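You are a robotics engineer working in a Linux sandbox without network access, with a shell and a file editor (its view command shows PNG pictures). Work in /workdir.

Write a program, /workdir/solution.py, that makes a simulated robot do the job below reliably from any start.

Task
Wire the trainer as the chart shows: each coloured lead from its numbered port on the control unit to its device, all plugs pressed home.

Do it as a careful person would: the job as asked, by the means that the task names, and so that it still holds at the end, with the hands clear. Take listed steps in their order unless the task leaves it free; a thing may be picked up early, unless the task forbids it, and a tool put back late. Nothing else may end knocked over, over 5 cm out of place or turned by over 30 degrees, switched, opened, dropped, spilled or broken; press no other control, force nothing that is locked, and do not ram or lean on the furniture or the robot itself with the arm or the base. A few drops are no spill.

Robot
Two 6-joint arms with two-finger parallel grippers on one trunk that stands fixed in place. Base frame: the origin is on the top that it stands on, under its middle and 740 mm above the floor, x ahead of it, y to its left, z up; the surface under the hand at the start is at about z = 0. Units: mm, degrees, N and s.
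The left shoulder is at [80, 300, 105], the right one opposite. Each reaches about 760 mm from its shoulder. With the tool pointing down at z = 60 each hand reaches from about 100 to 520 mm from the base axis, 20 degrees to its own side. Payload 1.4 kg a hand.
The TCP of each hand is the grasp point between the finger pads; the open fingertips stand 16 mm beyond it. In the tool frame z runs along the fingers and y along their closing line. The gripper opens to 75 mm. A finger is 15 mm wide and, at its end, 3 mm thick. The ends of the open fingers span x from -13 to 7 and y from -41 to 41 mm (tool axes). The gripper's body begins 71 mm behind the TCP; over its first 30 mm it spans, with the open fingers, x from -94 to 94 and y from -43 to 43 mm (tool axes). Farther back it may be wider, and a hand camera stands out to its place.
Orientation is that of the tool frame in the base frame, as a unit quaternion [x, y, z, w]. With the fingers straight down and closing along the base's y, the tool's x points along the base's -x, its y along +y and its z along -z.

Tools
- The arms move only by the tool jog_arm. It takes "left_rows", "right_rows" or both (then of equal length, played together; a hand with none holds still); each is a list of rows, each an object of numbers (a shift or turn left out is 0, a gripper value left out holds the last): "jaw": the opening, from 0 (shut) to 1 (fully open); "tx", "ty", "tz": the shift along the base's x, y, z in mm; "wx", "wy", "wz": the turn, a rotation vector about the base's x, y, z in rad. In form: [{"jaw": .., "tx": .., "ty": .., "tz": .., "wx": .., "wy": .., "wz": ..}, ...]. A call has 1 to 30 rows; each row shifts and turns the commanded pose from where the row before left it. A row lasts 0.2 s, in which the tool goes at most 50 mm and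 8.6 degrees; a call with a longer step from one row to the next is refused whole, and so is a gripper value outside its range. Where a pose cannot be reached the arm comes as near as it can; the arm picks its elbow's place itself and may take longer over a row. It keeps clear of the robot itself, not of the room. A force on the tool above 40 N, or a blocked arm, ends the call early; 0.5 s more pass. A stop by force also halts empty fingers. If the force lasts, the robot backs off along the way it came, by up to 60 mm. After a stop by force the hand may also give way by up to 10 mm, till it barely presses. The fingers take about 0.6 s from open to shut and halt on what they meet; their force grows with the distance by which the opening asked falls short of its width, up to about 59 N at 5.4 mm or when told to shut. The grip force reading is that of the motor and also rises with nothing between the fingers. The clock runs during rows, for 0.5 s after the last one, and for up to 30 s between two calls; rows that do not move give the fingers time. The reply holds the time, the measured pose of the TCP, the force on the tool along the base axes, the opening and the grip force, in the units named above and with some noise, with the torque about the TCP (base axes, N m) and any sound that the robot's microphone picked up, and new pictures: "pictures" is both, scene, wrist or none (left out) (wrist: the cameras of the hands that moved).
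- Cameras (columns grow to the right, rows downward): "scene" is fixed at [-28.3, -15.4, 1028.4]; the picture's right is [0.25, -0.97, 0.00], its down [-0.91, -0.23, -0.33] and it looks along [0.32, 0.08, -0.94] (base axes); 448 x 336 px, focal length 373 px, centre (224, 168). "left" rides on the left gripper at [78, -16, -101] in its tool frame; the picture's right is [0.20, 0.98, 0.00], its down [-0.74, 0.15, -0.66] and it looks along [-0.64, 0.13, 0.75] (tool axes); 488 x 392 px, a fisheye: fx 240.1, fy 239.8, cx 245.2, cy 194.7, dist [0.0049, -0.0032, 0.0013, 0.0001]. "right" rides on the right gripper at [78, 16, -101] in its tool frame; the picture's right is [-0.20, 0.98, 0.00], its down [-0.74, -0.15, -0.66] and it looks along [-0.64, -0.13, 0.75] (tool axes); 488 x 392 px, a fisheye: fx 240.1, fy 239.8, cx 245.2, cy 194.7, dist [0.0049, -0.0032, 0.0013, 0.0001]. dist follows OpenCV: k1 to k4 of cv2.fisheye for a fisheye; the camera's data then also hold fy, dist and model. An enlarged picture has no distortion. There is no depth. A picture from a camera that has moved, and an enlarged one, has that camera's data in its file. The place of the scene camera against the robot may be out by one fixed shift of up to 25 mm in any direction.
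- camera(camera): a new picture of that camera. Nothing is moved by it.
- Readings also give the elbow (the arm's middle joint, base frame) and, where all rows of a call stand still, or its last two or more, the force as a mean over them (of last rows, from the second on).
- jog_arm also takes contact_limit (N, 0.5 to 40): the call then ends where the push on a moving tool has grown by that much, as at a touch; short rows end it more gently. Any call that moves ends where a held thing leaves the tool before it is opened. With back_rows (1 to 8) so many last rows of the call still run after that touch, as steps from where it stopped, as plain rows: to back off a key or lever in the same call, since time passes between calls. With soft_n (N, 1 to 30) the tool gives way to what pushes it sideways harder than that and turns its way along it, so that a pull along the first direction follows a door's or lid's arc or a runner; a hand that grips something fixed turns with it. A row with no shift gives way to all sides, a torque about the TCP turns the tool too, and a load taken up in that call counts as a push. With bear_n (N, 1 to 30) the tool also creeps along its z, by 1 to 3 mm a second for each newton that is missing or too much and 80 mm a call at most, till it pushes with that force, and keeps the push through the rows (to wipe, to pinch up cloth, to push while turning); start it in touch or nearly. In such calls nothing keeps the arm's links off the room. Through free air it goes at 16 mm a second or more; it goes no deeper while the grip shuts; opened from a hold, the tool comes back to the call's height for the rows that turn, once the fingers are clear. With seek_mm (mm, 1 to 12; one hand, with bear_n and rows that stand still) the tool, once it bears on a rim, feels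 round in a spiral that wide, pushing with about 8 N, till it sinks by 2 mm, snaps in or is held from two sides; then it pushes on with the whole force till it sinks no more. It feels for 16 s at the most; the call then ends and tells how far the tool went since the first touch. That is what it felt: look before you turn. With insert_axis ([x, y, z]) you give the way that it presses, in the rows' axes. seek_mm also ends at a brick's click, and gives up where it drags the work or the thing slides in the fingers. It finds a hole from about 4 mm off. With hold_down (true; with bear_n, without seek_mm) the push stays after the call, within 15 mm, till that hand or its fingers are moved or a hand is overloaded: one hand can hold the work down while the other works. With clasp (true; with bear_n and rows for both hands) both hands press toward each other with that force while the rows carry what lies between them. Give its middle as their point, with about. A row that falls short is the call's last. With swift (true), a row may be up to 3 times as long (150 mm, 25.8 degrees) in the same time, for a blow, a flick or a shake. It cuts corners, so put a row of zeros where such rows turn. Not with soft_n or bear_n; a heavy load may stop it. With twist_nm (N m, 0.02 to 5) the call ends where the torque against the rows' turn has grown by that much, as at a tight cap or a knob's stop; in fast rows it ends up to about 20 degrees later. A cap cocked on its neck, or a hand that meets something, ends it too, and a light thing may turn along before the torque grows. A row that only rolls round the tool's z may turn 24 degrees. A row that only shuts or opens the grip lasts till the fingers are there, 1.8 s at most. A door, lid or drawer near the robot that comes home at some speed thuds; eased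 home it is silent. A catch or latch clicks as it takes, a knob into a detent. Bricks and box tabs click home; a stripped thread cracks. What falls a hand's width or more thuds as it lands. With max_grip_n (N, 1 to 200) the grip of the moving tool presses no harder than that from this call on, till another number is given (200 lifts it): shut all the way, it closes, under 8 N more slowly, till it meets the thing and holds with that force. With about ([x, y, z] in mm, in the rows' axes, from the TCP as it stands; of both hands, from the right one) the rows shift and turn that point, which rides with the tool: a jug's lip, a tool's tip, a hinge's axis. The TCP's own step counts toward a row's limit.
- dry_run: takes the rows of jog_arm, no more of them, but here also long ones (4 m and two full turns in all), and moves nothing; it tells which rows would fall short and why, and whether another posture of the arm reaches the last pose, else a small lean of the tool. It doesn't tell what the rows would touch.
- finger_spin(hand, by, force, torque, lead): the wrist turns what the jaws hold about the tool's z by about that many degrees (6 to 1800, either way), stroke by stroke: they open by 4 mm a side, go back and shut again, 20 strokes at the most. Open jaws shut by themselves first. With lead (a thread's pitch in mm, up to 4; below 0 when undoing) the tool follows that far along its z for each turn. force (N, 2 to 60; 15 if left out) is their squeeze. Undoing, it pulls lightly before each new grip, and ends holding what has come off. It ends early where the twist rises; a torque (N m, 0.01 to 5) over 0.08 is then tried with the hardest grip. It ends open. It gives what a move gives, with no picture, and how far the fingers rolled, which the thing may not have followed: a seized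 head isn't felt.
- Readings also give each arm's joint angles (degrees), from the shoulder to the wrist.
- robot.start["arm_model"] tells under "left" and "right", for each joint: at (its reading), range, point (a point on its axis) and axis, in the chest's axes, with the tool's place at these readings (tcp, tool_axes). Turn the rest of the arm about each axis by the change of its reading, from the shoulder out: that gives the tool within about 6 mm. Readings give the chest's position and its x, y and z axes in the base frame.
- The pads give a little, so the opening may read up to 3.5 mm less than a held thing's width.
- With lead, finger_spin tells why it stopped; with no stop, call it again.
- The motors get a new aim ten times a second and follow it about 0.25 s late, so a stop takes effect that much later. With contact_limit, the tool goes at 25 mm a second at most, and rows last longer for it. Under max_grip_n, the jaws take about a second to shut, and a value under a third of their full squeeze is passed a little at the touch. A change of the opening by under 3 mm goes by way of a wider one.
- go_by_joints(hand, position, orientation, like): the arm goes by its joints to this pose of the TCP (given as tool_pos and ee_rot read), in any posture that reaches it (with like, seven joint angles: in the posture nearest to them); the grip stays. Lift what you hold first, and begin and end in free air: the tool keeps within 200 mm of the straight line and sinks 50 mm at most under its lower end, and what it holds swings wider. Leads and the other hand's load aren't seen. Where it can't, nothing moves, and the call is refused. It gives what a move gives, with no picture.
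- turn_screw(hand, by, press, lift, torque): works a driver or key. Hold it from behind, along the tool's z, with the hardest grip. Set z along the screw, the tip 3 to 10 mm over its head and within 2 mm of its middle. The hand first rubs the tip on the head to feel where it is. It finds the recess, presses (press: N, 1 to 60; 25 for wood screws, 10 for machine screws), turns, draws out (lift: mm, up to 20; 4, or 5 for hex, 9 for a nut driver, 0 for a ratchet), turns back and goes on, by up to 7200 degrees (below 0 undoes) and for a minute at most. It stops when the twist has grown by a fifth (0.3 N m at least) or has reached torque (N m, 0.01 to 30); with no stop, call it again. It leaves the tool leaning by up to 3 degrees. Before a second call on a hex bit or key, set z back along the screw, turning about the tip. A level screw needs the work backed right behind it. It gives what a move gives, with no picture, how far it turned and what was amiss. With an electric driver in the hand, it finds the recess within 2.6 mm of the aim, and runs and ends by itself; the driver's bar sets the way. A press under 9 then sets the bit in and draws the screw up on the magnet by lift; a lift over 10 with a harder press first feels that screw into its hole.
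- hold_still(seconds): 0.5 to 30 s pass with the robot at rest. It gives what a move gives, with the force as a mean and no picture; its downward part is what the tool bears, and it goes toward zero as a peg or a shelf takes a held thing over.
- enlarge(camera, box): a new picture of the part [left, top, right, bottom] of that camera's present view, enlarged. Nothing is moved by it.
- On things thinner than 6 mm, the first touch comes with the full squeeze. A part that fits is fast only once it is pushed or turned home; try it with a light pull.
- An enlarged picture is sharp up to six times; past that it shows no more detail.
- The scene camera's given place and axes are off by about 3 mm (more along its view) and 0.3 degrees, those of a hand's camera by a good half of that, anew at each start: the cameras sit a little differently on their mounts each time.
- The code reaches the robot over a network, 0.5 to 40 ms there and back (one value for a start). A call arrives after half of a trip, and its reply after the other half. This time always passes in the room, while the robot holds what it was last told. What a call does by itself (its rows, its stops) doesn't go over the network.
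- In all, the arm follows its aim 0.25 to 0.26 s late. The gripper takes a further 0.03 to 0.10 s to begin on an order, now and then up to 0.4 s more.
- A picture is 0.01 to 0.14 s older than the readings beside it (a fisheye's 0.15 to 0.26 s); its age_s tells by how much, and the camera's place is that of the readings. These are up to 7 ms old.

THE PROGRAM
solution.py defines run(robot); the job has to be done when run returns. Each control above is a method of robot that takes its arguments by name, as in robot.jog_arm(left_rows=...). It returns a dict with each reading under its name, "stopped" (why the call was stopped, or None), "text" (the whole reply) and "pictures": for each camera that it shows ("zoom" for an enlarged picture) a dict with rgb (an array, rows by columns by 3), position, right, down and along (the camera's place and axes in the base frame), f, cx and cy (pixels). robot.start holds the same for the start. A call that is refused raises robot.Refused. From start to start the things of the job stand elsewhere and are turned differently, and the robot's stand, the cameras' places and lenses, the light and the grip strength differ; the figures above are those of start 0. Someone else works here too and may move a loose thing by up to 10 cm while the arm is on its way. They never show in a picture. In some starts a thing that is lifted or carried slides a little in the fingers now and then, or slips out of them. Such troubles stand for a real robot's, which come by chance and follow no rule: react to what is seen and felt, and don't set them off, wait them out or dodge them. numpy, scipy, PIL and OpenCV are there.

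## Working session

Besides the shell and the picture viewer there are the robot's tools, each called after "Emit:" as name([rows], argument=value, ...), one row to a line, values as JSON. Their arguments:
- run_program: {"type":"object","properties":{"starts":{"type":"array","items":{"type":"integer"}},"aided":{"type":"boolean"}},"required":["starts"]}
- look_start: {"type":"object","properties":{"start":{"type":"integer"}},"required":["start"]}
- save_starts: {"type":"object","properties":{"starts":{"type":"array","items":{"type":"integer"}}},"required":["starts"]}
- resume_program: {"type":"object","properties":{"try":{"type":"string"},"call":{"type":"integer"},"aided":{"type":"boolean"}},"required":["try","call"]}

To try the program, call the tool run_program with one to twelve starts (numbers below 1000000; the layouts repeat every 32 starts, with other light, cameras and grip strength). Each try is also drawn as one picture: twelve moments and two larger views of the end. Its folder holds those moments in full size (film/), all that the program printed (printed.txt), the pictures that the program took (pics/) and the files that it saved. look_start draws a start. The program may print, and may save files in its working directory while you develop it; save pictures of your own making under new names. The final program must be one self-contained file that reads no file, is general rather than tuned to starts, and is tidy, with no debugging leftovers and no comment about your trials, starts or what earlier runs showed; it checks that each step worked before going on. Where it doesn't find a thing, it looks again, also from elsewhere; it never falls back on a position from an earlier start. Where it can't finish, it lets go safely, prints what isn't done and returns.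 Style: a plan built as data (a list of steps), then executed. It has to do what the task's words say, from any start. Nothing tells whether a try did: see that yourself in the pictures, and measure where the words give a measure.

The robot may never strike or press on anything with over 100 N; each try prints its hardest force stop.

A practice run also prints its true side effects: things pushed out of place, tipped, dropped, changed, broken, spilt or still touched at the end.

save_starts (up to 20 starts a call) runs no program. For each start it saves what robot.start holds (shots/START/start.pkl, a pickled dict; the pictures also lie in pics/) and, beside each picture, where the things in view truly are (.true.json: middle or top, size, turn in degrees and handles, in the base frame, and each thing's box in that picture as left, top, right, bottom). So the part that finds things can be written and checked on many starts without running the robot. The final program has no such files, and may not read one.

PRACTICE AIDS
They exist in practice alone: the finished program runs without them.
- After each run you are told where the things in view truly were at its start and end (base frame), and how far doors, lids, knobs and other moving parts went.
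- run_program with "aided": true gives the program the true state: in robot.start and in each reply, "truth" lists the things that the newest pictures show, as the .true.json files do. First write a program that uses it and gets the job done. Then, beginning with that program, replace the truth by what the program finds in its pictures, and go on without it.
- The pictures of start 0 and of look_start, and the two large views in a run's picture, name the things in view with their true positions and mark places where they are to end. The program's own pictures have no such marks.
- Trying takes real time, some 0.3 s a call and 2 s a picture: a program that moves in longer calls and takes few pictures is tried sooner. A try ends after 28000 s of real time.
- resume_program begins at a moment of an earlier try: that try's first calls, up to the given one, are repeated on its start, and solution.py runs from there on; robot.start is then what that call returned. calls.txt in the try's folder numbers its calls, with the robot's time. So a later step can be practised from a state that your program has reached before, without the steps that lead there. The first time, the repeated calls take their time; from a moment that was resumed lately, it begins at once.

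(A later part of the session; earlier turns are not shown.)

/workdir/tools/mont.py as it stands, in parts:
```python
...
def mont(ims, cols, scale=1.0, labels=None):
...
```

```bash
cd /workdir && grep -v '^    out\|^    jaws\|^    held' runs/028_start0/log.txt | cut -c1-220 | head -50; grep 'depth ' runs/028_start1/log.txt runs/028_start2/log.txt | cut -c1-120
```

```text
  centre 3 left True [  77.8  -15.6 -102.6]
  trainer 8 left True (451.9,23.6,0.0|-1) (522, np.float64(0.91))
  centre 12 right True [  77.5   15.3 -101.7]
  trainer 17 right True (449.5,57.1,0.0|-2) (492, np.float64(0.97))
  survey 32 rl(-65.6,99.5,7.5|14) rr(-58.0,19.3,7.5|14) yl(-57.5,-228.9,7.5|23) yr(-27.4,-302.9,7.5|24) gl(-59.4,-106.5,7.5|-33) gr(-101.4,-175.0,7.5|-36) bl(-78.6,226.2,7.5|7) br(-68.3,146.7,7.5|7) | in {}
PLAN L:br(-140,-90,0) L:b3 L:gl(-175,30,0) R:g4 L:gCO R:bVA L:r1 R:yl(-210,-60,0) L:yl(-70,120,0) R:rMO L:y2 L:yBE
STEP 1 L:br(-140,-90,0) call 33 t 28 real 77
  survey 71 rl(-65.6,99.5,7.5|14) rr(-58.0,19.3,7.5|14) yl(-57.5,-228.9,7.5|23) yr(-27.4,-302.9,7.5|24) gl(-59.4,-106.5,7.5|-33) gr(-101.4,-175.0,7.5|-36) bl(-118.8,157.4,7.5|44) br(-138.8,-88.8,7.5|-19) | in {}
PLAN L:b3 R:bVA L:gl(-175,30,0) R:g4 L:gCO L:r1 R:yl(-210,-60,0) L:yl(-70,120,0) R:rMO L:y2 L:yBE
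STEP 2 L:b3 call 72 t 79 real 132
    121 ['heard: snap'] 'snap'
  survey 137 rl(-65.6,99.5,7.5|14) rr(-58.0,19.3,7.5|14) yl(-57.5,-228.9,7.5|23) yr(-27.4,-302.9,7.5|24) gl(-59.4,-106.5,7.5|-33) gr(-101.4,-175.0,7.5|-36) br(-126.5,-107.4,7.5|-23) | in {'3': 9.6}
STEP 3 R:bVA call 138 t 145 real 199
    179 ['heard: snap'] 'snap'
  survey 194 rl(-65.6,99.5,7.5|14) rr(-58.0,19.3,7.5|14) yl(-57.5,-228.9,7.5|23) yr(-27.4,-302.9,7.5|24) gl(-59.4,-106.5,7.5|-33) gr(-101.4,-175.0,7.5|-36) | in {'3': 9.6, 'VALVE': 9.6}
STEP 4 L:gl(-175,30,0) call 195 t 193 real 253
  survey 238 rl(-65.6,99.5,7.5|14) rr(-61.4,18.3,7.5|14) yl(-57.5,-228.9,7.5|23) yr(-27.4,-302.9,7.5|24) gl(-154.5,27.0,17.9|-52) gr(-107.9,-192.3,7.5|-39) | in {'3': 9.6, 'VALVE': 9.6}
PLAN R:yr(-140,-300,0)(-42, 35, 0) R:yl(-70,-120,0)(-42, 35, 0) L:gl(-105,60,0) R:gr(-70,-180,0) R:g4 L:gCO L:r1 R:rMO L:yl(-210,-120,0) R:yr(-175,-270,0) L:yl(-210,60,0) L:y2 L:yBE
STEP 5 R:yr(-140,-300,0)(-42, 35, 0) call 239 t 229 real 309
  survey 271 rl(-65.6,99.5,7.5|14) rr(-61.4,18.3,7.5|14) yl(-98.8,-241.5,7.5|-4) yr(-140.7,-299.3,7.5|2) gl(-155.1,25.9,18.4|-53) gr(-107.9,-192.3,7.5|-39) | in {'3': 9.6, 'VALVE': 9.6}
PLAN L:gl(-140,120,0) L:g4 L:gCO L:r1 R:yr(-175,-300,0) R:rMO R:yl(-210,-150,0) R:yr(-175,-270,0) L:yl(-210,60,0) L:y2 L:yBE
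STEP 6 L:gl(-140,120,0) call 272 t 267 real 352
  TROUBLE 282 the green plug is not where it was seen
  survey 290 rl(-65.6,99.5,7.5|14) rr(-61.4,18.3,7.5|14) yl(-98.8,-241.5,7.5|-4) yr(-140.7,-299.3,7.5|2) gl(-151.6,35.2,11.5|-50) gr(-107.9,-192.3,7.5|-39) | in {'3': 9.6, 'VALVE': 9.6}
PLAN L:gl(-140,120,0) L:g4 L:gCO L:r1 R:yr(-175,-300,0) R:rMO R:yl(-210,-150,0) R:yr(-175,-270,0) L:yl(-210,60,0) L:y2 L:yBE
STEP 7 L:gl(-140,120,0) call 291 t 289 real 380
  TROUBLE 295 the green plug is not where it was seen
  survey 303 rl(-65.6,99.5,7.5|14) rr(-61.4,18.3,7.5|14) yl(-98.8,-241.5,7.5|-4) yr(-140.7,-299.3,7.5|2) gl(-154.2,27.3,17.6|-53) gr(-107.9,-192.3,7.5|-39) | in {'3': 9.6, 'VALVE': 9.6}
PLAN R:rMO L:gl(-105,120,0)(-42, 35, 0) L:g4 L:gCO L:r1 R:yr(-175,-300,0) R:yl(-210,-150,0) R:yr(-175,-270,0) L:yl(-210,60,0) L:y2 L:yBE
STEP 8 R:rMO call 304 t 308 real 407
    341 ['heard: snap'] 'snap'
  survey 359 rl(-99.0,74.7,7.5|37) yl(-98.8,-241.5,7.5|-4) yr(-140.7,-299.3,7.5|2) gl(-76.5,1.4,7.5|25) gr(-92.7,-179.2,7.5|-34) | in {'3': 9.6, 'VALVE': 9.6, 'MOTOR': 9.6}
PLAN L:gl(-105,0,0)(-42, 35, 0) R:g4 L:gCO R:yr(-175,-300,0) R:yl(-210,-150,0) R:yr(-175,-270,0) L:r1 L:yl(-210,60,0) L:y2 L:yBE
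STEP 9 L:gl(-105,0,0)(-42, 35, 0) call 360 t 361 real 487
  survey 392 rl(-134.5,61.5,7.5|46) yl(-98.8,-241.5,7.5|-4) yr(-140.7,-299.3,7.5|2) gl(-90.9,-2.7,7.5|27) gr(-88.0,-179.1,7.5|-7) | in {'3': 9.6, 'VALVE': 9.6, 'MOTOR': 9.6}
PLAN R:g4 R:rl(-105,-120,0) L:gCO R:yl(-210,-30,0) L:r1 R:yr(-210,-150,0) L:yl(-210,120,0) L:y2 L:yBE
STEP 10 R:g4 call 393 t 396 real 538
  TROUBLE 418 the lead is caught and holds the hand back
  survey 428 rl(-128.9,-22.6,8.3|71) yl(-98.8,-241.5,7.5|-4) yr(-140.7,-299.3,7.5|2) gl(-87.2,-33.8,7.5|13) gr(-80.8,-194.5,7.5|-20) | in {'3': 9.6, 'VALVE': 9.6, 'MOTOR': 9.6}
PLAN L:gl(-105,90,0) L:gr(-210,0,0) R:yl(-70,-120,0)(-42, 35, 0) L:gCO R:r1 R:yr(-140,-270,0) L:g4 R:yr(-140,-300,0) R:yr(-175,-210,0) L:yl(-210,30,0) L:y2 L:yBE
STEP 11 L:gl(-105,90,0) call 429 t 433 real 621
  survey 467 rl(-237.8,-20.8,7.5|92) yl(-98.8,-241.5,7.5|-4) yr(-140.7,-299.3,7.5|2) gl(-90.7,89.9,8.5|12) gr(-91.7,-188.3,7.9|-57) | in {'3': 9.6, 'VALVE': 9.6, 'MOTOR': 9.6}
PLAN R:yl(-70,-120,0)(-42, 35, 0) L:g4 L:gCO R:yr(-140,-270,0) R:yr(-140,-300,0) R:yr(-140,-150,0) L:yl(-105,60,0) R:y2 L:yBE R:r1
STEP 12 R:yl(-70,-120,0)(-42, 35, 0) call 468 t 477 real 688
    IN THE WAY 474
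  TROUBLE 474 another lead lies in the way of the yellow plug
  survey 482 rl(-239.0,-19.6,7.5|97) yl(-98.8,-241.5,7.5|-4) yr(-140.7,-299.3,7.5|2) gl(-90.7,89.9,8.5|12) gr(-91.7,-188.3,7.9|-57) | in {'3': 9.6, 'VALVE': 9.6, 'MOTOR': 9.6}
PLAN L:g4 L:gCO R:rl(-210,-90,0)(-42, 35, 0) R:yl(-210,-30,0) L:r1 R:yr(-210,-150,0) L:yl(-210,120,0) L:y2 L:yBE
STEP 13 L:g4 call 483 t 492 real 711
    IN THE WAY 489
runs/028_start1/log.txt:    depth 607 r VALVE blue 8.587340098571051 0.64 (292, np.float64(0.57))
runs/028_start1/log.txt:    depth 608 r MOTOR red 7.8937176214825335 0.98 (292, np.float64(0.57))
runs/028_start1/log.txt:    depth 613 r 4 green 9.553881965778928 0.85 (315, np.float64(0.56))
runs/028_start1/log.txt:    depth 614 r 3 blue 8.9772145313365 0.97 (315, np.float64(0.56))
runs/028_start1/log.txt:    depth 615 r 2 yellow 6.992610217161019 0.94 (315, np.float64(0.56))
runs/028_start1/log.txt:    depth 616 r 1 red 9.858159449944178 0.43 (315, np.float64(0.56))
runs/028_start1/log.txt:    depth 622 l COLOUR green 9.383225468696914 0.95 (274, np.float64(0.62))
runs/028_start1/log.txt:    depth 623 l BEAM yellow 8.616687663966506 0.98 (274, np.float64(0.62))
runs/028_start1/log.txt:    depth 629 r VALVE blue 9.135687066545284 0.47 (320, np.float64(0.61))
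runs/028_start1/log.txt:    depth 630 r MOTOR red 7.970779045525219 0.83 (320, np.float64(0.61))
runs/028_start1/log.txt:    depth 635 r 2 yellow 9.0496141536095 0.98 (337, np.float64(0.58))
runs/028_start1/log.txt:    depth 662 r VALVE blue 8.07087143242033 0.66 (290, np.float64(0.57))
runs/028_start1/log.txt:    depth 663 r MOTOR red 8.711317149411268 0.99 (290, np.float64(0.57))
runs/028_start1/log.txt:    depth 668 r 4 green 8.531717786398012 0.74 (305, np.float64(0.55))
runs/028_start1/log.txt:    depth 669 r 3 blue 9.150818386910636 0.48 (305, np.float64(0.55))
runs/028_start1/log.txt:    depth 670 r 2 yellow 7.527623973856187 0.91 (305, np.float64(0.55))
runs/028_start1/log.txt:    depth 671 r 1 red 9.565764843385786 0.71 (305, np.float64(0.55))
runs/028_start1/log.txt:    depth 677 l COLOUR green 9.657011633388137 0.93 (254, np.float64(0.62))
runs/028_start1/log.txt:    depth 678 l BEAM yellow 9.095227373015454 0.65 (254, np.float64(0.62))
runs/028_start1/log.txt:    depth 684 r VALVE blue 9.2458102324022 0.59 (308, np.float64(0.6))
runs/028_start1/log.txt:    depth 689 r 4 green 9.683581763807101 0.51 (329, np.float64(0.57))
runs/028_start1/log.txt:    depth 690 r 2 yellow 8.751350657422407 0.98 (329, np.float64(0.57))
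runs/028_start2/log.txt:    depth 1077 r VALVE blue 8.836878681772887 0.71 (318, np.float64(0.63))
runs/028_start2/log.txt:    depth 1078 r MOTOR red 8.661994905355435 0.98 (318, np.float64(0.63))
runs/028_start2/log.txt:    depth 1083 r 4 green 9.370902514913485 0.87 (353, np.float64(0.64))
runs/028_start2/log.txt:    depth 1084 r 3 blue 9.04807638014772 0.99 (353, np.float64(0.64))
runs/028_start2/log.txt:    depth 1085 r 2 yellow 7.979365323792848 0.76 (353, np.float64(0.64))
runs/028_start2/log.txt:    depth 1086 r 1 red 9.347756729259526 0.98 (353, np.float64(0.64))
runs/028_start2/log.txt:    depth 1092 l COLOUR green 9.608494828702824 0.94 (251, np.float64(0.59))
runs/028_start2/log.txt:    depth 1093 l BEAM yellow 8.522946990361977 0.96 (251, np.float64(0.59))
runs/028_start2/log.txt:    depth 1098 l 2 yellow 9.148159037729016 0.93 (345, np.float64(0.59))
runs/028_start2/log.txt:    depth 1103 l BEAM yellow 8.016242942582611 0.98 (237, np.float64(0.59))
runs/028_start2/log.txt:    depth 1127 r VALVE blue 8.7436473686138 0.66 (298, np.float64(0.6))
runs/028_start2/log.txt:    depth 1128 r MOTOR red 8.292236891471468 0.99 (298, np.float64(0.6))
runs/028_start2/log.txt:    depth 1133 r 4 green 8.865370798755539 0.87 (334, np.float64(0.61))
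runs/028_start2/log.txt:    depth 1134 r 3 blue 8.502792500062718 1.00 (334, np.float64(0.61))
runs/028_start2/log.txt:    depth 1135 r 2 yellow 7.691135172202738 0.80 (334, np.float64(0.61))
runs/028_start2/log.txt:    depth 1136 r 1 red 9.445389477427884 0.98 (334, np.float64(0.61))
runs/028_start2/log.txt:    depth 1142 l COLOUR green 10.297276558318728 0.95 (262, np.float64(0.56))
runs/028_start2/log.txt:    depth 1143 l BEAM yellow 9.263023509562373 0.64 (262, np.float64(0.56))
runs/028_start2/log.txt:    depth 1149 r MOTOR red 8.059591576798866 0.93 (324, np.float64(0.63))
runs/028_start2/log.txt:    depth 1155 l 3 blue 9.832601504534118 0.99 (289, np.float64(0.5))
runs/028_start2/log.txt:    depth 1156 l 2 yellow 8.284839290114434 0.98 (289, np.float64(0.5))
runs/028_start2/log.txt:    depth 1183 r VALVE blue 8.39054022992839 0.67 (316, np.float64(0.62))
runs/028_start2/log.txt:    depth 1184 r MOTOR red 8.467400985138 0.98 (316, np.float64(0.62))
runs/028_start2/log.txt:    depth 1189 r 4 green 9.005636413642446 0.89 (349, np.float64(0.62))
runs/028_start2/log.txt:    depth 1190 r 3 blue 8.383704107634731 0.98 (349, np.float64(0.62))
runs/028_start2/log.txt:    depth 1191 r 2 yellow 7.866074141538725 0.46 (349, np.float64(0.62))
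runs/028_start2/log.txt:    depth 1192 r 1 red 9.870629663448948 0.99 (349, np.float64(0.62))
runs/028_start2/log.txt:    depth 1198 l COLOUR green 10.188914806304545 0.94 (249, np.float64(0.58))
runs/028_start2/log.txt:    depth 1199 l BEAM yellow 8.215689706942335 0.44 (249, np.float64(0.58))
runs/028_start2/log.txt:    depth 1205 r VALVE blue 9.694255762645572 0.54 (332, np.float64(0.63))
runs/028_start2/log.txt:    depth 1206 r MOTOR red 8.342929951092849 0.96 (332, np.float64(0.63))
runs/028_start2/log.txt:    depth 1212 l 3 blue 9.624787323850175 0.99 (320, np.float64(0.55))
runs/028_start2/log.txt:    depth 1213 l 2 yellow 8.62262829017801 0.97 (320, np.float64(0.55))
runs/028_start2/log.txt:    depth 1218 l BEAM yellow 8.883678575413995 0.93 (240, np.float64(0.6))
runs/028_start2/log.txt:    depth 1245 r VALVE blue 8.657288735916467 0.69 (309, np.float64(0.61))
runs/028_start2/log.txt:    depth 1246 r MOTOR red 8.501819109337596 0.48 (309, np.float64(0.61))
runs/028_start2/log.txt:    depth 1251 r 4 green 9.053062234872286 0.92 (354, np.float64(0.63))
runs/028_start2/log.txt:    depth 1252 r 3 blue 8.930440858693121 0.94 (354, np.float64(0.63))
runs/028_start2/log.txt:    depth 1253 r 2 yellow 8.069658734216894 0.50 (354, np.float64(0.63))
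runs/028_start2/log.txt:    depth 1254 r 1 red 9.631998002233694 0.98 (354, np.float64(0.63))
runs/028_start2/log.txt:    depth 1260 l COLOUR green 9.40669956011569 0.97 (259, np.float64(0.57))
runs/028_start2/log.txt:    depth 1261 l BEAM yellow 8.634722895015361 0.40 (259, np.float64(0.57))
runs/028_start2/log.txt:    depth 1267 r MOTOR red 8.423590886722117 0.41 (312, np.float64(0.6))
runs/028_start2/log.txt:    depth 1273 l 2 yellow 8.24811424287163 0.98 (325, np.float64(0.56))
runs/028_start2/log.txt:    depth 1300 r VALVE blue 7.994049265166495 0.66 (312, np.float64(0.62))
runs/028_start2/log.txt:    depth 1301 r MOTOR red 9.094396961980987 0.53 (312, np.float64(0.62))
runs/028_start2/log.txt:    depth 1306 r 4 green 8.67642599753767 0.68 (338, np.float64(0.61))
runs/028_start2/log.txt:    depth 1307 r 3 blue 8.925193949221889 0.98 (338, np.float64(0.61))
runs/028_start2/log.txt:    depth 1308 r 2 yellow 7.893996111371539 0.62 (338, np.float64(0.61))
runs/028_start2/log.txt:    depth 1309 r 1 red 10.128465899377545 0.98 (338, np.float64(0.61))
runs/028_start2/log.txt:    depth 1315 l COLOUR green 9.786257275619143 0.92 (265, np.float64(0.61))
runs/028_start2/log.txt:    depth 1316 l BEAM yellow 8.482065971768055 0.54 (265, np.float64(0.61))
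runs/028_start2/log.txt:    depth 1322 r VALVE blue 9.404566381070627 0.37 (328, np.float64(0.64))
runs/028_start2/log.txt:    depth 1328 l 2 yellow 8.725114870538992 0.96 (329, np.float64(0.57))
runs/028_start2/log.txt:    depth 1333 l BEAM yellow 9.71603688300672 0.88 (236, np.float64(0.59))
runs/028_start2/log.txt:    depth 1370 r VALVE blue 8.833939377262428 0.69 (300, np.float64(0.61))
runs/028_start2/log.txt:    depth 1371 r MOTOR red 8.267576671097274 0.98 (300, np.float64(0.61))
runs/028_start2/log.txt:    depth 1376 r 4 green 9.50699509079686 0.56 (355, np.float64(0.63))
runs/028_start2/log.txt:    depth 1377 r 3 blue 9.231476948861363 0.96 (355, np.float64(0.63))
runs/028_start2/log.txt:    depth 1378 r 2 yellow 7.999931132975188 0.48 (355, np.float64(0.63))
runs/028_start2/log.txt:    depth 1379 r 1 red 9.279559393291219 0.97 (355, np.float64(0.63))
runs/028_start2/log.txt:    depth 1385 l COLOUR green 10.149127033869984 0.94 (227, np.float64(0.56))
runs/028_start2/log.txt:    depth 1386 l BEAM yellow 8.44354366350564 0.46 (227, np.float64(0.56))
runs/028_start2/log.txt:    depth 1392 r MOTOR red 8.806858886545609 0.53 (326, np.float64(0.62))
runs/028_start2/log.txt:    depth 1398 l 2 yellow 8.155068166915452 0.98 (318, np.float64(0.55))
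runs/028_start2/log.txt:    depth 1403 l BEAM yellow 9.298645317466647 0.54 (234, np.float64(0.58))
runs/028_start2/log.txt:    depth 1430 r VALVE blue 8.256983599728581 0.97 (315, np.float64(0.62))
runs/028_start2/log.txt:    depth 1431 r MOTOR red 9.009850528877148 0.99 (315, np.float64(0.62))
runs/028_start2/log.txt:    depth 1436 r 4 green 9.116162232281528 0.82 (347, np.float64(0.62))
runs/028_start2/log.txt:    depth 1437 r 3 blue 9.194741481555738 0.94 (347, np.float64(0.62))
runs/028_start2/log.txt:    depth 1438 r 2 yellow 8.514410476005978 0.88 (347, np.float64(0.62))
runs/028_start2/log.txt:    depth 1439 r 1 red 8.690418902885398 0.98 (347, np.float64(0.62))
runs/028_start2/log.txt:    depth 1445 l COLOUR green 10.453788415302196 0.95 (249, np.float64(0.58))
runs/028_start2/log.txt:    depth 1446 l BEAM yellow 9.239100908220891 0.46 (249, np.float64(0.58))
runs/028_start2/log.txt:    depth 1452 r VALVE blue 9.273879638299409 0.37 (322, np.float64(0.62))
runs/028_start2/log.txt:    depth 1458 l 2 yellow 8.306382096109555 0.99 (327, np.float64(0.57))
runs/028_start2/log.txt:    depth 1485 r VALVE blue 8.395611079507887 0.66 (312, np.float64(0.62))
runs/028_start2/log.txt:    depth 1486 r MOTOR red 8.127730482785644 1.00 (312, np.float64(0.62))
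runs/028_start2/log.txt:    depth 1491 r 4 green 8.638897273453267 0.63 (349, np.float64(0.63))
runs/028_start2/log.txt:    depth 1492 r 3 blue 9.232925660016448 0.98 (349, np.float64(0.63))
runs/028_start2/log.txt:    depth 1493 r 2 yellow 6.664722456302464 0.89 (349, np.float64(0.63))
runs/028_start2/log.txt:    depth 1494 r 1 red 9.246150771595257 0.98 (349, np.float64(0.63))
runs/028_start2/log.txt:    depth 1500 l COLOUR green 10.287361070144506 0.93 (262, np.float64(0.6))
runs/028_start2/log.txt:    depth 1501 l BEAM yellow 8.371194807193994 0.41 (262, np.float64(0.6))
runs/028_start2/log.txt:    depth 1507 r VALVE blue 9.5727236577067 0.36 (320, np.float64(0.62))
runs/028_start2/log.txt:    depth 1508 r MOTOR red 8.067066075666176 0.49 (320, np.float64(0.62))
runs/028_start2/log.txt:    depth 1514 l 2 yellow 7.947709471740005 0.99 (329, np.float64(0.57))
runs/028_start2/log.txt:    depth 1519 l BEAM yellow 9.407303258142992 0.76 (240, np.float64(0.6))
runs/028_start2/log.txt:    depth 1546 r VALVE blue 8.140703652736285 0.66 (321, np.float64(0.63))
runs/028_start2/log.txt:    depth 1547 r MOTOR red 8.131837580696558 0.99 (321, np.float64(0.63))
runs/028_start2/log.txt:    depth 1552 r 4 green 9.060625027550184 0.83 (339, np.float64(0.61))
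runs/028_start2/log.txt:    depth 1553 r 3 blue 8.14369612834452 0.98 (339, np.float64(0.61))
runs/028_start2/log.txt:    depth 1554 r 2 yellow 7.600247261593143 0.90 (339, np.float64(0.61))
runs/028_start2/log.txt:    depth 1555 r 1 red 9.728389518743022 0.98 (339, np.float64(0.61))
runs/028_start2/log.txt:    depth 1561 l COLOUR green 9.891299159366028 0.98 (256, np.float64(0.57))
runs/028_start2/log.txt:    depth 1562 l BEAM yellow 9.007789246156513 0.43 (256, np.float64(0.57))
runs/028_start2/log.txt:    depth 1568 r VALVE blue 9.340279271259881 0.48 (322, np.float64(0.62))
runs/028_start2/log.txt:    depth 1569 r MOTOR red 8.521252110052334 0.66 (322, np.float64(0.62))
runs/028_start2/log.txt:    depth 1575 l 3 blue 8.829954107445662 0.99 (332, np.float64(0.58))
runs/028_start2/log.txt:    depth 1576 l 2 yellow 8.582031130801067 0.98 (332, np.float64(0.58))
runs/028_start2/log.txt:    depth 1603 r VALVE blue 8.278877822915394 0.68 (299, np.float64(0.59))
runs/028_start2/log.txt:    depth 1604 r MOTOR red 8.136700335263939 1.00 (299, np.float64(0.59))
runs/028_start2/log.txt:    depth 1609 r 4 green 9.01681770993001 0.40 (360, np.float64(0.65))
runs/028_start2/log.txt:    depth 1610 r 3 blue 9.021678696936682 0.84 (360, np.float64(0.65))
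runs/028_start2/log.txt:    depth 1611 r 2 yellow 7.1789438566734205 0.42 (360, np.float64(0.65))
runs/028_start2/log.txt:    depth 1612 r 1 red 8.572741366379354 0.99 (360, np.float64(0.65))
runs/028_start2/log.txt:    depth 1618 l COLOUR green 9.809722103030886 0.95 (259, np.float64(0.58))
runs/028_start2/log.txt:    depth 1619 l BEAM yellow 8.60849944485387 0.45 (259, np.float64(0.58))
runs/028_start2/log.txt:    depth 1625 r VALVE blue 9.752836453956157 0.35 (312, np.float64(0.6))
runs/028_start2/log.txt:    depth 1626 r MOTOR red 8.368960392796147 0.60 (312, np.float64(0.6))
runs/028_start2/log.txt:    depth 1632 l 2 yellow 8.798087970047131 0.98 (318, np.float64(0.55))
runs/028_start2/log.txt:    depth 1633 l 1 red 8.851033049469084 0.95 (318, np.float64(0.55))
runs/028_start2/log.txt:    depth 1660 r VALVE blue 8.52649016888672 0.72 (314, np.float64(0.62))
runs/028_start2/log.txt:    depth 1661 r MOTOR red 8.410825484622094 0.98 (314, np.float64(0.62))
runs/028_start2/log.txt:    depth 1666 r 4 green 8.822478387555506 0.66 (341, np.float64(0.61))
runs/028_start2/log.txt:    depth 1667 r 3 blue 8.2879398387979 0.98 (341, np.float64(0.61))
runs/028_start2/log.txt:    depth 1668 r 2 yellow 7.3749901139274066 0.84 (341, np.float64(0.61))
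runs/028_start2/log.txt:    depth 1669 r 1 red 8.641597113157019 0.99 (341, np.float64(0.61))
runs/028_start2/log.txt:    depth 1675 l COLOUR green 9.544540948013541 0.95 (255, np.float64(0.6))
runs/028_start2/log.txt:    depth 1676 l BEAM yellow 8.418504962149012 0.48 (255, np.float64(0.6))
runs/028_start2/log.txt:    depth 1682 r VALVE blue 9.33581423036145 0.35 (318, np.float64(0.62))
runs/028_start2/log.txt:    depth 1683 r MOTOR red 8.39049349277644 0.55 (318, np.float64(0.62))
runs/028_start2/log.txt:    depth 1689 l 3 blue 9.206585330834383 0.98 (319, np.float64(0.55))
runs/028_start2/log.txt:    depth 1690 l 2 yellow 8.945433729202456 0.96 (319, np.float64(0.55))
runs/028_start2/log.txt:    depth 1695 l BEAM yellow 9.563054732838513 0.44 (226, np.float64(0.56))
runs/028_start2/log.txt:    depth 1732 r VALVE blue 8.238603539013514 0.66 (312, np.float64(0.62))
runs/028_start2/log.txt:    depth 1733 r MOTOR red 8.944487486761453 0.80 (312, np.float64(0.62))
runs/028_start2/log.txt:    depth 1738 r 4 green 9.3687582604617 0.81 (341, np.float64(0.61))
runs/028_start2/log.txt:    depth 1739 r 3 blue 8.661508338464486 0.98 (341, np.float64(0.61))
runs/028_start2/log.txt:    depth 1740 r 2 yellow 8.11356405424602 0.90 (341, np.float64(0.61))
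runs/028_start2/log.txt:    depth 1741 r 1 red 9.73893050052704 0.98 (341, np.float64(0.61))
runs/028_start2/log.txt:    depth 1747 l COLOUR green 10.217970045252752 0.97 (231, np.float64(0.57))
runs/028_start2/log.txt:    depth 1748 l BEAM yellow 8.491436070267806 0.44 (231, np.float64(0.57))
runs/028_start2/log.txt:    depth 1754 r VALVE blue 9.630538752910141 0.53 (317, np.float64(0.61))
runs/028_start2/log.txt:    depth 1760 l 2 yellow 8.96184926406153 0.97 (318, np.float64(0.55))
runs/028_start2/log.txt:    depth 1765 l BEAM yellow 9.185485435844182 0.85 (238, np.float64(0.6))
```

```bash
cd /workdir
awk '/^STEP 11/,/^STEP 12/' runs/028_start2/log.txt | grep 'held\|jaws' | cut -c1-150 | head -24; awk '/^STEP 15/,/^STEP 16/' runs/028_start2/log.txt | grep 'held\|jaws' | cut -c1-150 | head -8; ls runs/028_start2/pics | awk -F_ '$1>=815 && $1<=822'; python3 - <<'E'
import cv2
im=cv2.imread('/workdir/runs/028_start0/steps.png'); h=294
cv2.imwrite('/workdir/view/a.png',im[:4*h])
E
```

```text
    jaws 534 0 14.0 (-115.3,-153.4,17.6|127)
    held 539 tip [-107.2 -164.1   40. ] ypr [-53.6   1.5  -0.8] in hand [-4.8  0.3 14.3] 1.8 sh 0.83 w 14.0 (125, np.float64(0.74))
    held 549 tip [-30.1   8.6  15.8] ypr [-0.4 -0.2 -2.6] in hand [-4.9  0.3 14.6] 0.1 sh 0.87 w 14.0 (189, np.float64(0.62))
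    held 555 tip [-4.3 20.2 20.6] ypr [ 0.2  0.5 -0.5] in hand [-4.8  0.3 14.4] 0.1 sh 0.87 w 14.0 (224, np.float64(0.64))
    held 561 tip [-5.4 20.5 20.8] ypr [ 0.   0.6 -0.3] in hand [-4.7  0.3 14.3] 0.1 sh 0.90 w 14.0 (222, np.float64(0.64))
    held 567 tip [-2.9 19.5 19.8] ypr [-0.   0.3 -0.7] in hand [-4.7  0.3 14.4] 0.1 sh 0.89 w 14.0 (211, np.float64(0.61))
    held 573 tip [-4.6 21.1 21.2] ypr [ 0.2  0.1 -0.7] in hand [-4.8  0.3 14.4] 0.1 sh 0.90 w 14.0 (220, np.float64(0.61))
    held 579 tip [-4.8 19.  19.7] ypr [-0.2  0.5 -0.5] in hand [-4.7  0.3 14.4] 0.1 sh 0.91 w 14.0 (214, np.float64(0.62))
    held 585 tip [-6. 20. 21.] ypr [ 0.1  0.4 -0.8] in hand [-4.7  0.3 14.4] 0.1 sh 0.90 w 14.0 (214, np.float64(0.62))
    held 591 tip [-2.1 19.9 21.5] ypr [ 0.1  0.2 -0.8] in hand [-4.9  0.3 14.5] 0.1 sh 0.90 w 14.0 (227, np.float64(0.63))
    held 597 tip [-3.6 19.5 21.7] ypr [ 0.2  0.5 -0.8] in hand [-4.8  0.3 14.4] 0.1 sh 0.90 w 14.0 (213, np.float64(0.61))
    held 603 tip [-5.9 16.8 20.8] ypr [-0.1  0.9 -0.6] in hand [-4.7  0.3 14.4] 0.1 sh 0.86 w 14.0 (210, np.float64(0.62))
    held 609 tip [-5.2 21.3 20.6] ypr [0.  0.7 0. ] in hand [-4.6  0.3 14.1] 0.1 sh 0.83 w 14.0 (225, np.float64(0.63))
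    jaws 614 28.0 28.0 (-112.6,-152.4,17.0|127)
    jaws 800 0 13.8 (-95.0,99.3,28.6|-165)
    held 806 tip [-82.4 100.7  38. ] ypr [14.   8.1 -0.4] in hand [ 3.7 -0.2 20.4] 9.6 sh 0.69 w 13.8 (243, np.float64(0.63))
    held 815 tip [-24.9 276.6  30.8] ypr [ 1.1  0.6 -0.1] in hand [ 3.9 -0.1 20.2] 9.7 sh 0.96 w 13.8 (50, np.float64(0.5))
    held 820 tip [  0.5 275.5  37. ] ypr [-0.4 -0.3  0.3] in hand [ 4.1 -0.2 19.9] 9.7 sh 0.97 w 13.8 (42, np.float64(0.45))
    held 825 tip [ -3.2 277.9  33.7] ypr [-0.2  0.2 -0. ] in hand [ 4.2 -0.1 19.7] 9.7 sh 0.97 w 13.8 (38, np.float64(0.45))
    held 830 tip [  0.5 277.6  36.6] ypr [-0.5 -0.3 -0. ] in hand [ 4.1 -0.2 19.9] 9.8 sh 0.95 w 13.8 (36, np.float64(0.43))
    held 835 tip [ -0.2 279.4  34.7] ypr [0.2 0.4 0.1] in hand [ 4.3 -0.1 19.7] 10.2 sh 0.94 w 13.8 (29, np.float64(0.45))
    held 840 tip [  2.5 278.7  35. ] ypr [ 0.  -0.  -0.1] in hand [ 4.2 -0.1 19.7] 10.0 sh 0.96 w 13.8 (22, np.float64(0.37))
815_left.json
815_left.png
816_zoom.json
816_zoom.png
817_zoom.json
817_zoom.png
818_zoom.json
818_zoom.png
821_left.json
821_left.png
822_zoom.json
822_zoom.png
```

View /workdir/view/a.png

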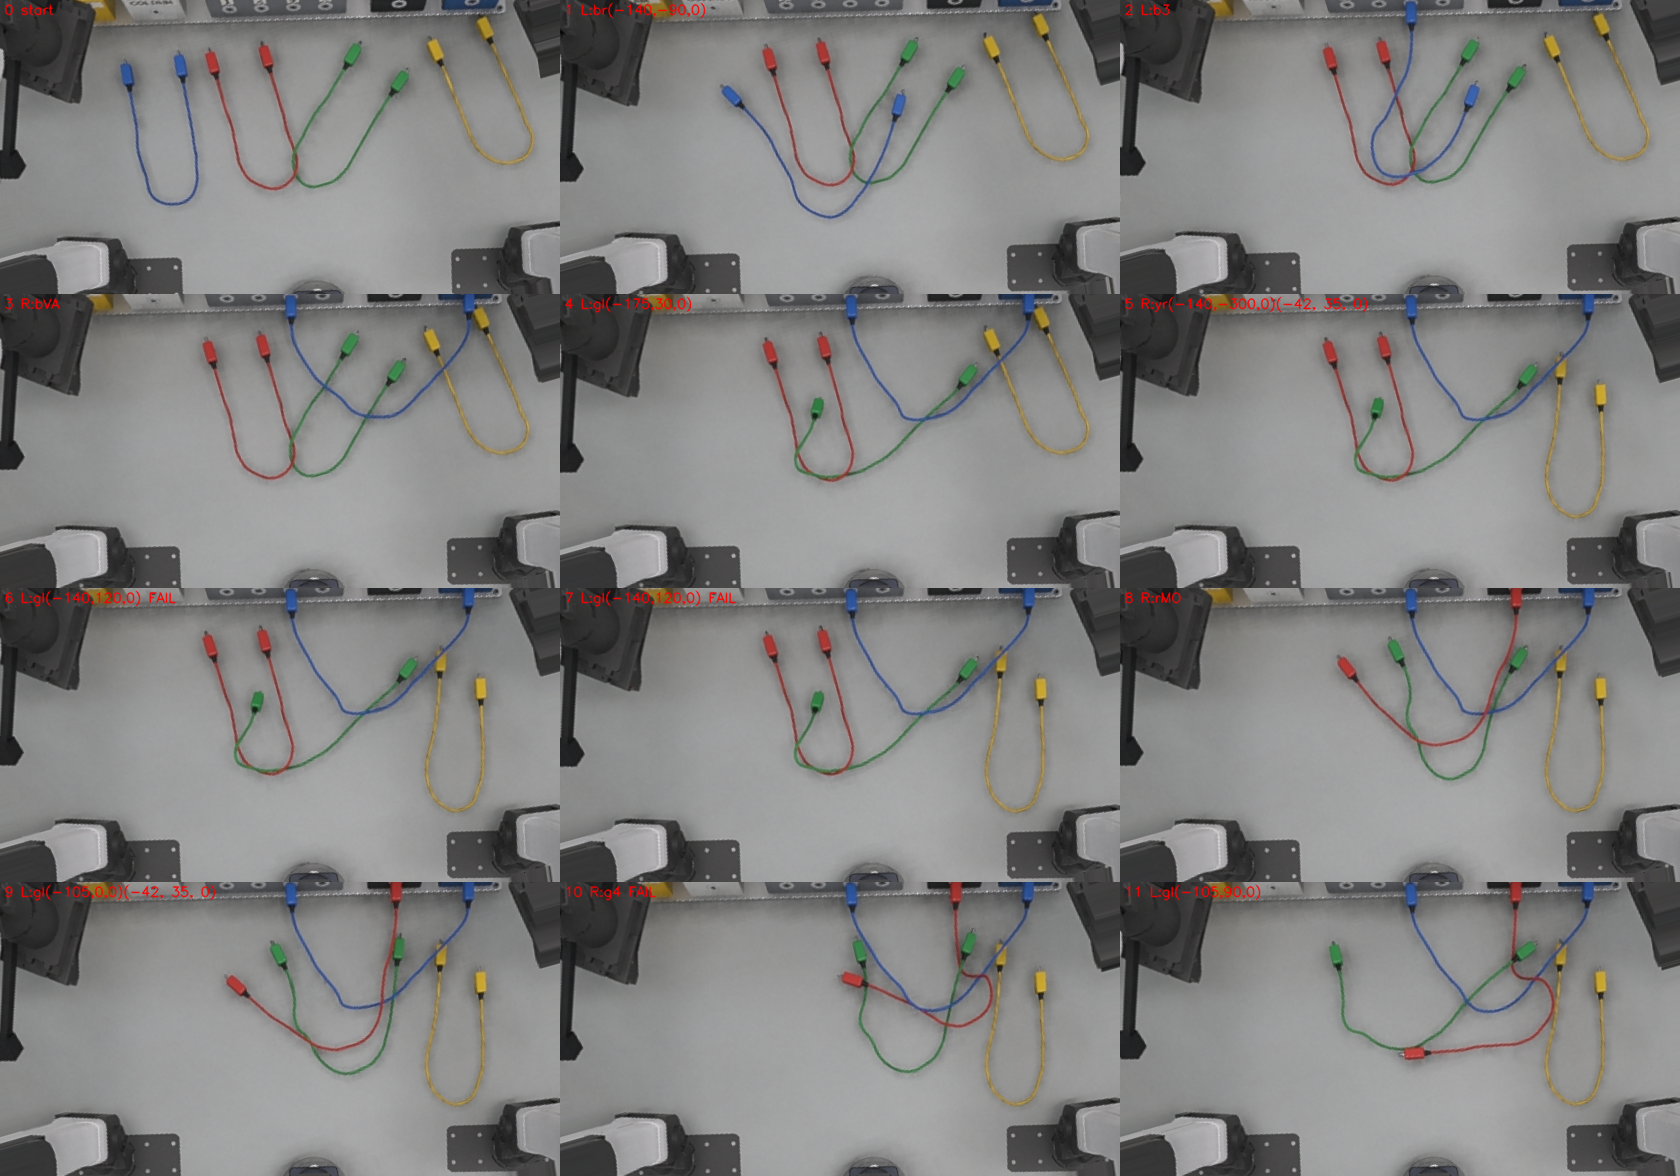

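```bash
cd /workdir && cat tools/mont.py | head -20; awk '/^STEP 4 /,/^STEP 5 /' runs/028_start0/log.txt | grep 'held\|jaws' | cut -c1-150;  awk '/^STEP 6 /,/^STEP 8 /' runs/028_start0/log.txt | grep 'out.*green' | cut -c1-150; ls runs/028_start0/pics | awk -F_ '($1>=214 && $1<=228)||($1>=273 && $1<=283)' | grep png | tr '\n' ' '
```

```text
import sys, cv2, numpy as np
def mont(ims, cols, scale=1.0, labels=None):
    ims=[cv2.resize(i,None,fx=scale,fy=scale,interpolation=cv2.INTER_CUBIC if scale>1 else cv2.INTER_AREA) for i in ims]
    h=max(i.shape[0] for i in ims); w=max(i.shape[1] for i in ims)
    rows=(len(ims)+cols-1)//cols
    o=np.zeros((rows*h,cols*w,3),np.uint8)
    for k,i in enumerate(ims):
        if i.ndim==2: i=cv2.cvtColor(i,cv2.COLOR_GRAY2BGR)
        r,c=divmod(k,cols); o[r*h:r*h+i.shape[0],c*w:c*w+i.shape[1]]=i
        if labels: cv2.putText(o,str(labels[k]),(c*w+4,r*h+16),0,0.5,(0,0,255),1,cv2.LINE_AA)
    return o
if __name__=='__main__':
    out,cols,scale=sys.argv[1],int(sys.argv[2]),float(sys.argv[3])
    fs=sys.argv[4:]
    cv2.imwrite(out,mont([cv2.imread(f) for f in fs],cols,scale,[f.split('/')[-1][:-4] if 'shots' not in f else f.split('/')[1] for f in fs]))
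    jaws 208 0 13.7 (-69.9,-104.5,26.9|147)
    held 214 tip [ -59.5 -110.6   37.8] ypr [-33.2   0.1  -0.3] in hand [ 1.8 -0.1 21.3] 1.2 sh 0.37 w 13.7 (337, np.float64(0.78))
    jaws 226 28.0 28.5 (-186.6,31.9,26.2|180)
    out 277 l green (-155.1,25.9,18.4|-53) -> (-150.0,34.2,11.0|-32) 0.44
    out 282 l green (-150.0,34.2,11.0|-32) -> (-171.1,19.2,14.2|16) 0.35
    out 290 r green (-150.0,40.0,7.5|-60) -> (-151.6,35.2,11.5|-50) 0.89
    out 295 l green (-151.6,35.2,11.5|-50) -> (-146.6,31.5,7.5|-35) 0.38
    out 303 r green (-150.0,40.0,7.5|-60) -> (-154.2,27.3,17.6|-53) 0.90
214_zoom.png 215_zoom.png 216_right.png 217_zoom.png 218_zoom.png 219_zoom.png 222_left.png 223_zoom.png 224_zoom.png 225_zoom.png 227_left.png 228_zoom.png 273_zoom.png 274_zoom.png 
```

```bash
cd /workdir && ls runs/028_start0/pics | grep png | awk -F_ '($1>=195 && $1<=240)' | tr '\n' ' '; ls runs/028_start0/pics | grep png | tail -3;  ls runs/028_start0/pics | grep -c png; ls runs/028_start2/pics | grep png | tail -2; sed -n '205,232p' runs/028_start0/calls.txt | tr '\n' ';'
```

```text
195_zoom.png 198_right.png 199_zoom.png 200_zoom.png 201_zoom.png 204_right.png 205_zoom.png 206_zoom.png 207_zoom.png 213_left.png 214_zoom.png 215_zoom.png 216_right.png 217_zoom.png 218_zoom.png 219_zoom.png 222_left.png 223_zoom.png 224_zoom.png 225_zoom.png 227_left.png 228_zoom.png 229_zoom.png 230_zoom.png 231_zoom.png 237_left.png 238_zoom.png 239_zoom.png 240_zoom.png 989_zoom.png
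998_left.png
999_zoom.png
821
991_zoom.png
992_zoom.png
205 201.9 s enlarge;206 202.1 s enlarge;207 204.5 s jog_arm;208 205.6 s jog_arm;209 206.5 s jog_arm;210 208.0 s jog_arm;211 208.8 s jog_arm;212 208.8 s enlarge;213 208.9 s enlarge;214 208.9 s enlarge;215 210.7 s jog_arm;216 212.0 s jog_arm;217 213.6 s jog_arm;218 215.1 s jog_arm;219 216.7 s jog_arm;220 218.0 s jog_arm;221 218.8 s jog_arm;222 218.8 s enlarge;223 218.8 s enlarge;224 220.4 s jog_arm;225 221.2 s jog_arm;226 222.3 s jog_arm;227 223.2 s jog_arm;228 224.9 s jog_arm;229 227.5 s jog_arm;230 228.2 s jog_arm;231 228.3 s enlarge;232 228.3 s enlarge;
```

```bash
cd /workdir && cat runs/028_start0/pics/213_left.json | cut -c1-600; ls runs/028_start0/pics | grep png | sort -n | awk -F_ '{printf "%s ",$0}' | cut -c1-900; ls runs/028_start0/pics | grep png | sort -n | tail -1; wc -l runs/028_start0/calls.txt
```

```text
{"position": [160.2, 313.0, 305.0], "right": [0.2265, 0.9736, -0.0287], "down": [0.5416, -0.1013, 0.8345], "along": [0.8095, -0.2045, -0.5503], "f": 240.1, "cx": 245.2, "cy": 194.7, "fy": 239.8, "dist": [0.0049, -0.0032, 0.0013, 0.0001], "model": "fisheye", "age_s": 0.198}
000_left.png 000_right.png 000_scene.png 002_left.png 003_zoom.png 005_left.png 007_left.png 009_zoom.png 010_zoom.png 013_right.png 014_zoom.png 017_right.png 018_right.png 020_zoom.png 021_zoom.png 023_left.png 024_zoom.png 025_zoom.png 026_right.png 027_zoom.png 028_zoom.png 029_zoom.png 031_zoom.png 032_zoom.png 033_zoom.png 034_zoom.png 035_zoom.png 036_zoom.png 037_zoom.png 038_zoom.png 041_left.png 042_zoom.png 043_zoom.png 044_zoom.png 045_zoom.png 051_left.png 052_zoom.png 053_zoom.png 054_zoom.png 064_left.png 065_zoom.png 066_zoom.png 074_left.png 076_zoom.png 077_zoom.png 078_right.png 079_zoom.png 080_zoom.png 081_zoom.png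 082_zoom.png 083_zoom.png 087_left.png 088_zoom.png 089_zoom.png 090_zoom.png 091_zoom.png 097_left.png 098_zoom.png 099_zoom.png 100_zoom.png 108_left.png 109_zoom.png 110_zoom.png 111_zoom.png 115_left.png 116_zoom.png 117_zoom.png 118_zoom.png 121_left.
1292_zoom.png
1234 runs/028_start0/calls.txt
```

```bash
cd /workdir && P=runs/028_start0/pics; ls $P | grep png | sort -n | awk -F_ '($1>=222 && $1<=305)' | grep -v zoom | tr '\n' ' '; cat > tools/pm.py <<'E'
import sys,glob,cv2
from mont import mont
run,cols,scale=sys.argv[1],int(sys.argv[2]),float(sys.argv[3])
fs=[]
for n in sys.argv[4:]:
    r,n=n.split(':') if ':' in n else (run,n)
    fs+=glob.glob(f'/workdir/runs/{r}/pics/{int(n):03d}_*.png')
cv2.imwrite('/workdir/view/a.png',mont([cv2.imread(f) for f in fs],cols,scale,[f.split('/')[-1][:-4] for f in fs]))
E
ls runs/028_start2/pics | grep png | sort -n | awk -F_ '($1>=850 && $1<=900)' | grep -v zoom | tr '\n' ' '
```

```text
222_left.png 227_left.png 237_left.png 248_left.png 257_left.png 260_right.png 270_right.png 285_right.png 293_left.png 296_right.png 305_left.png 852_left.png 863_left.png 868_left.png 873_left.png 878_left.png 883_left.png 888_left.png 893_left.png 899_left.png 
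```

```bash
cd /workdir/tools && python3 pm.py 028_start0 3 1 227 230 237 248 305 306 028_start2:863 028_start2:864 028_start2:865
```

```text
(no output)
```

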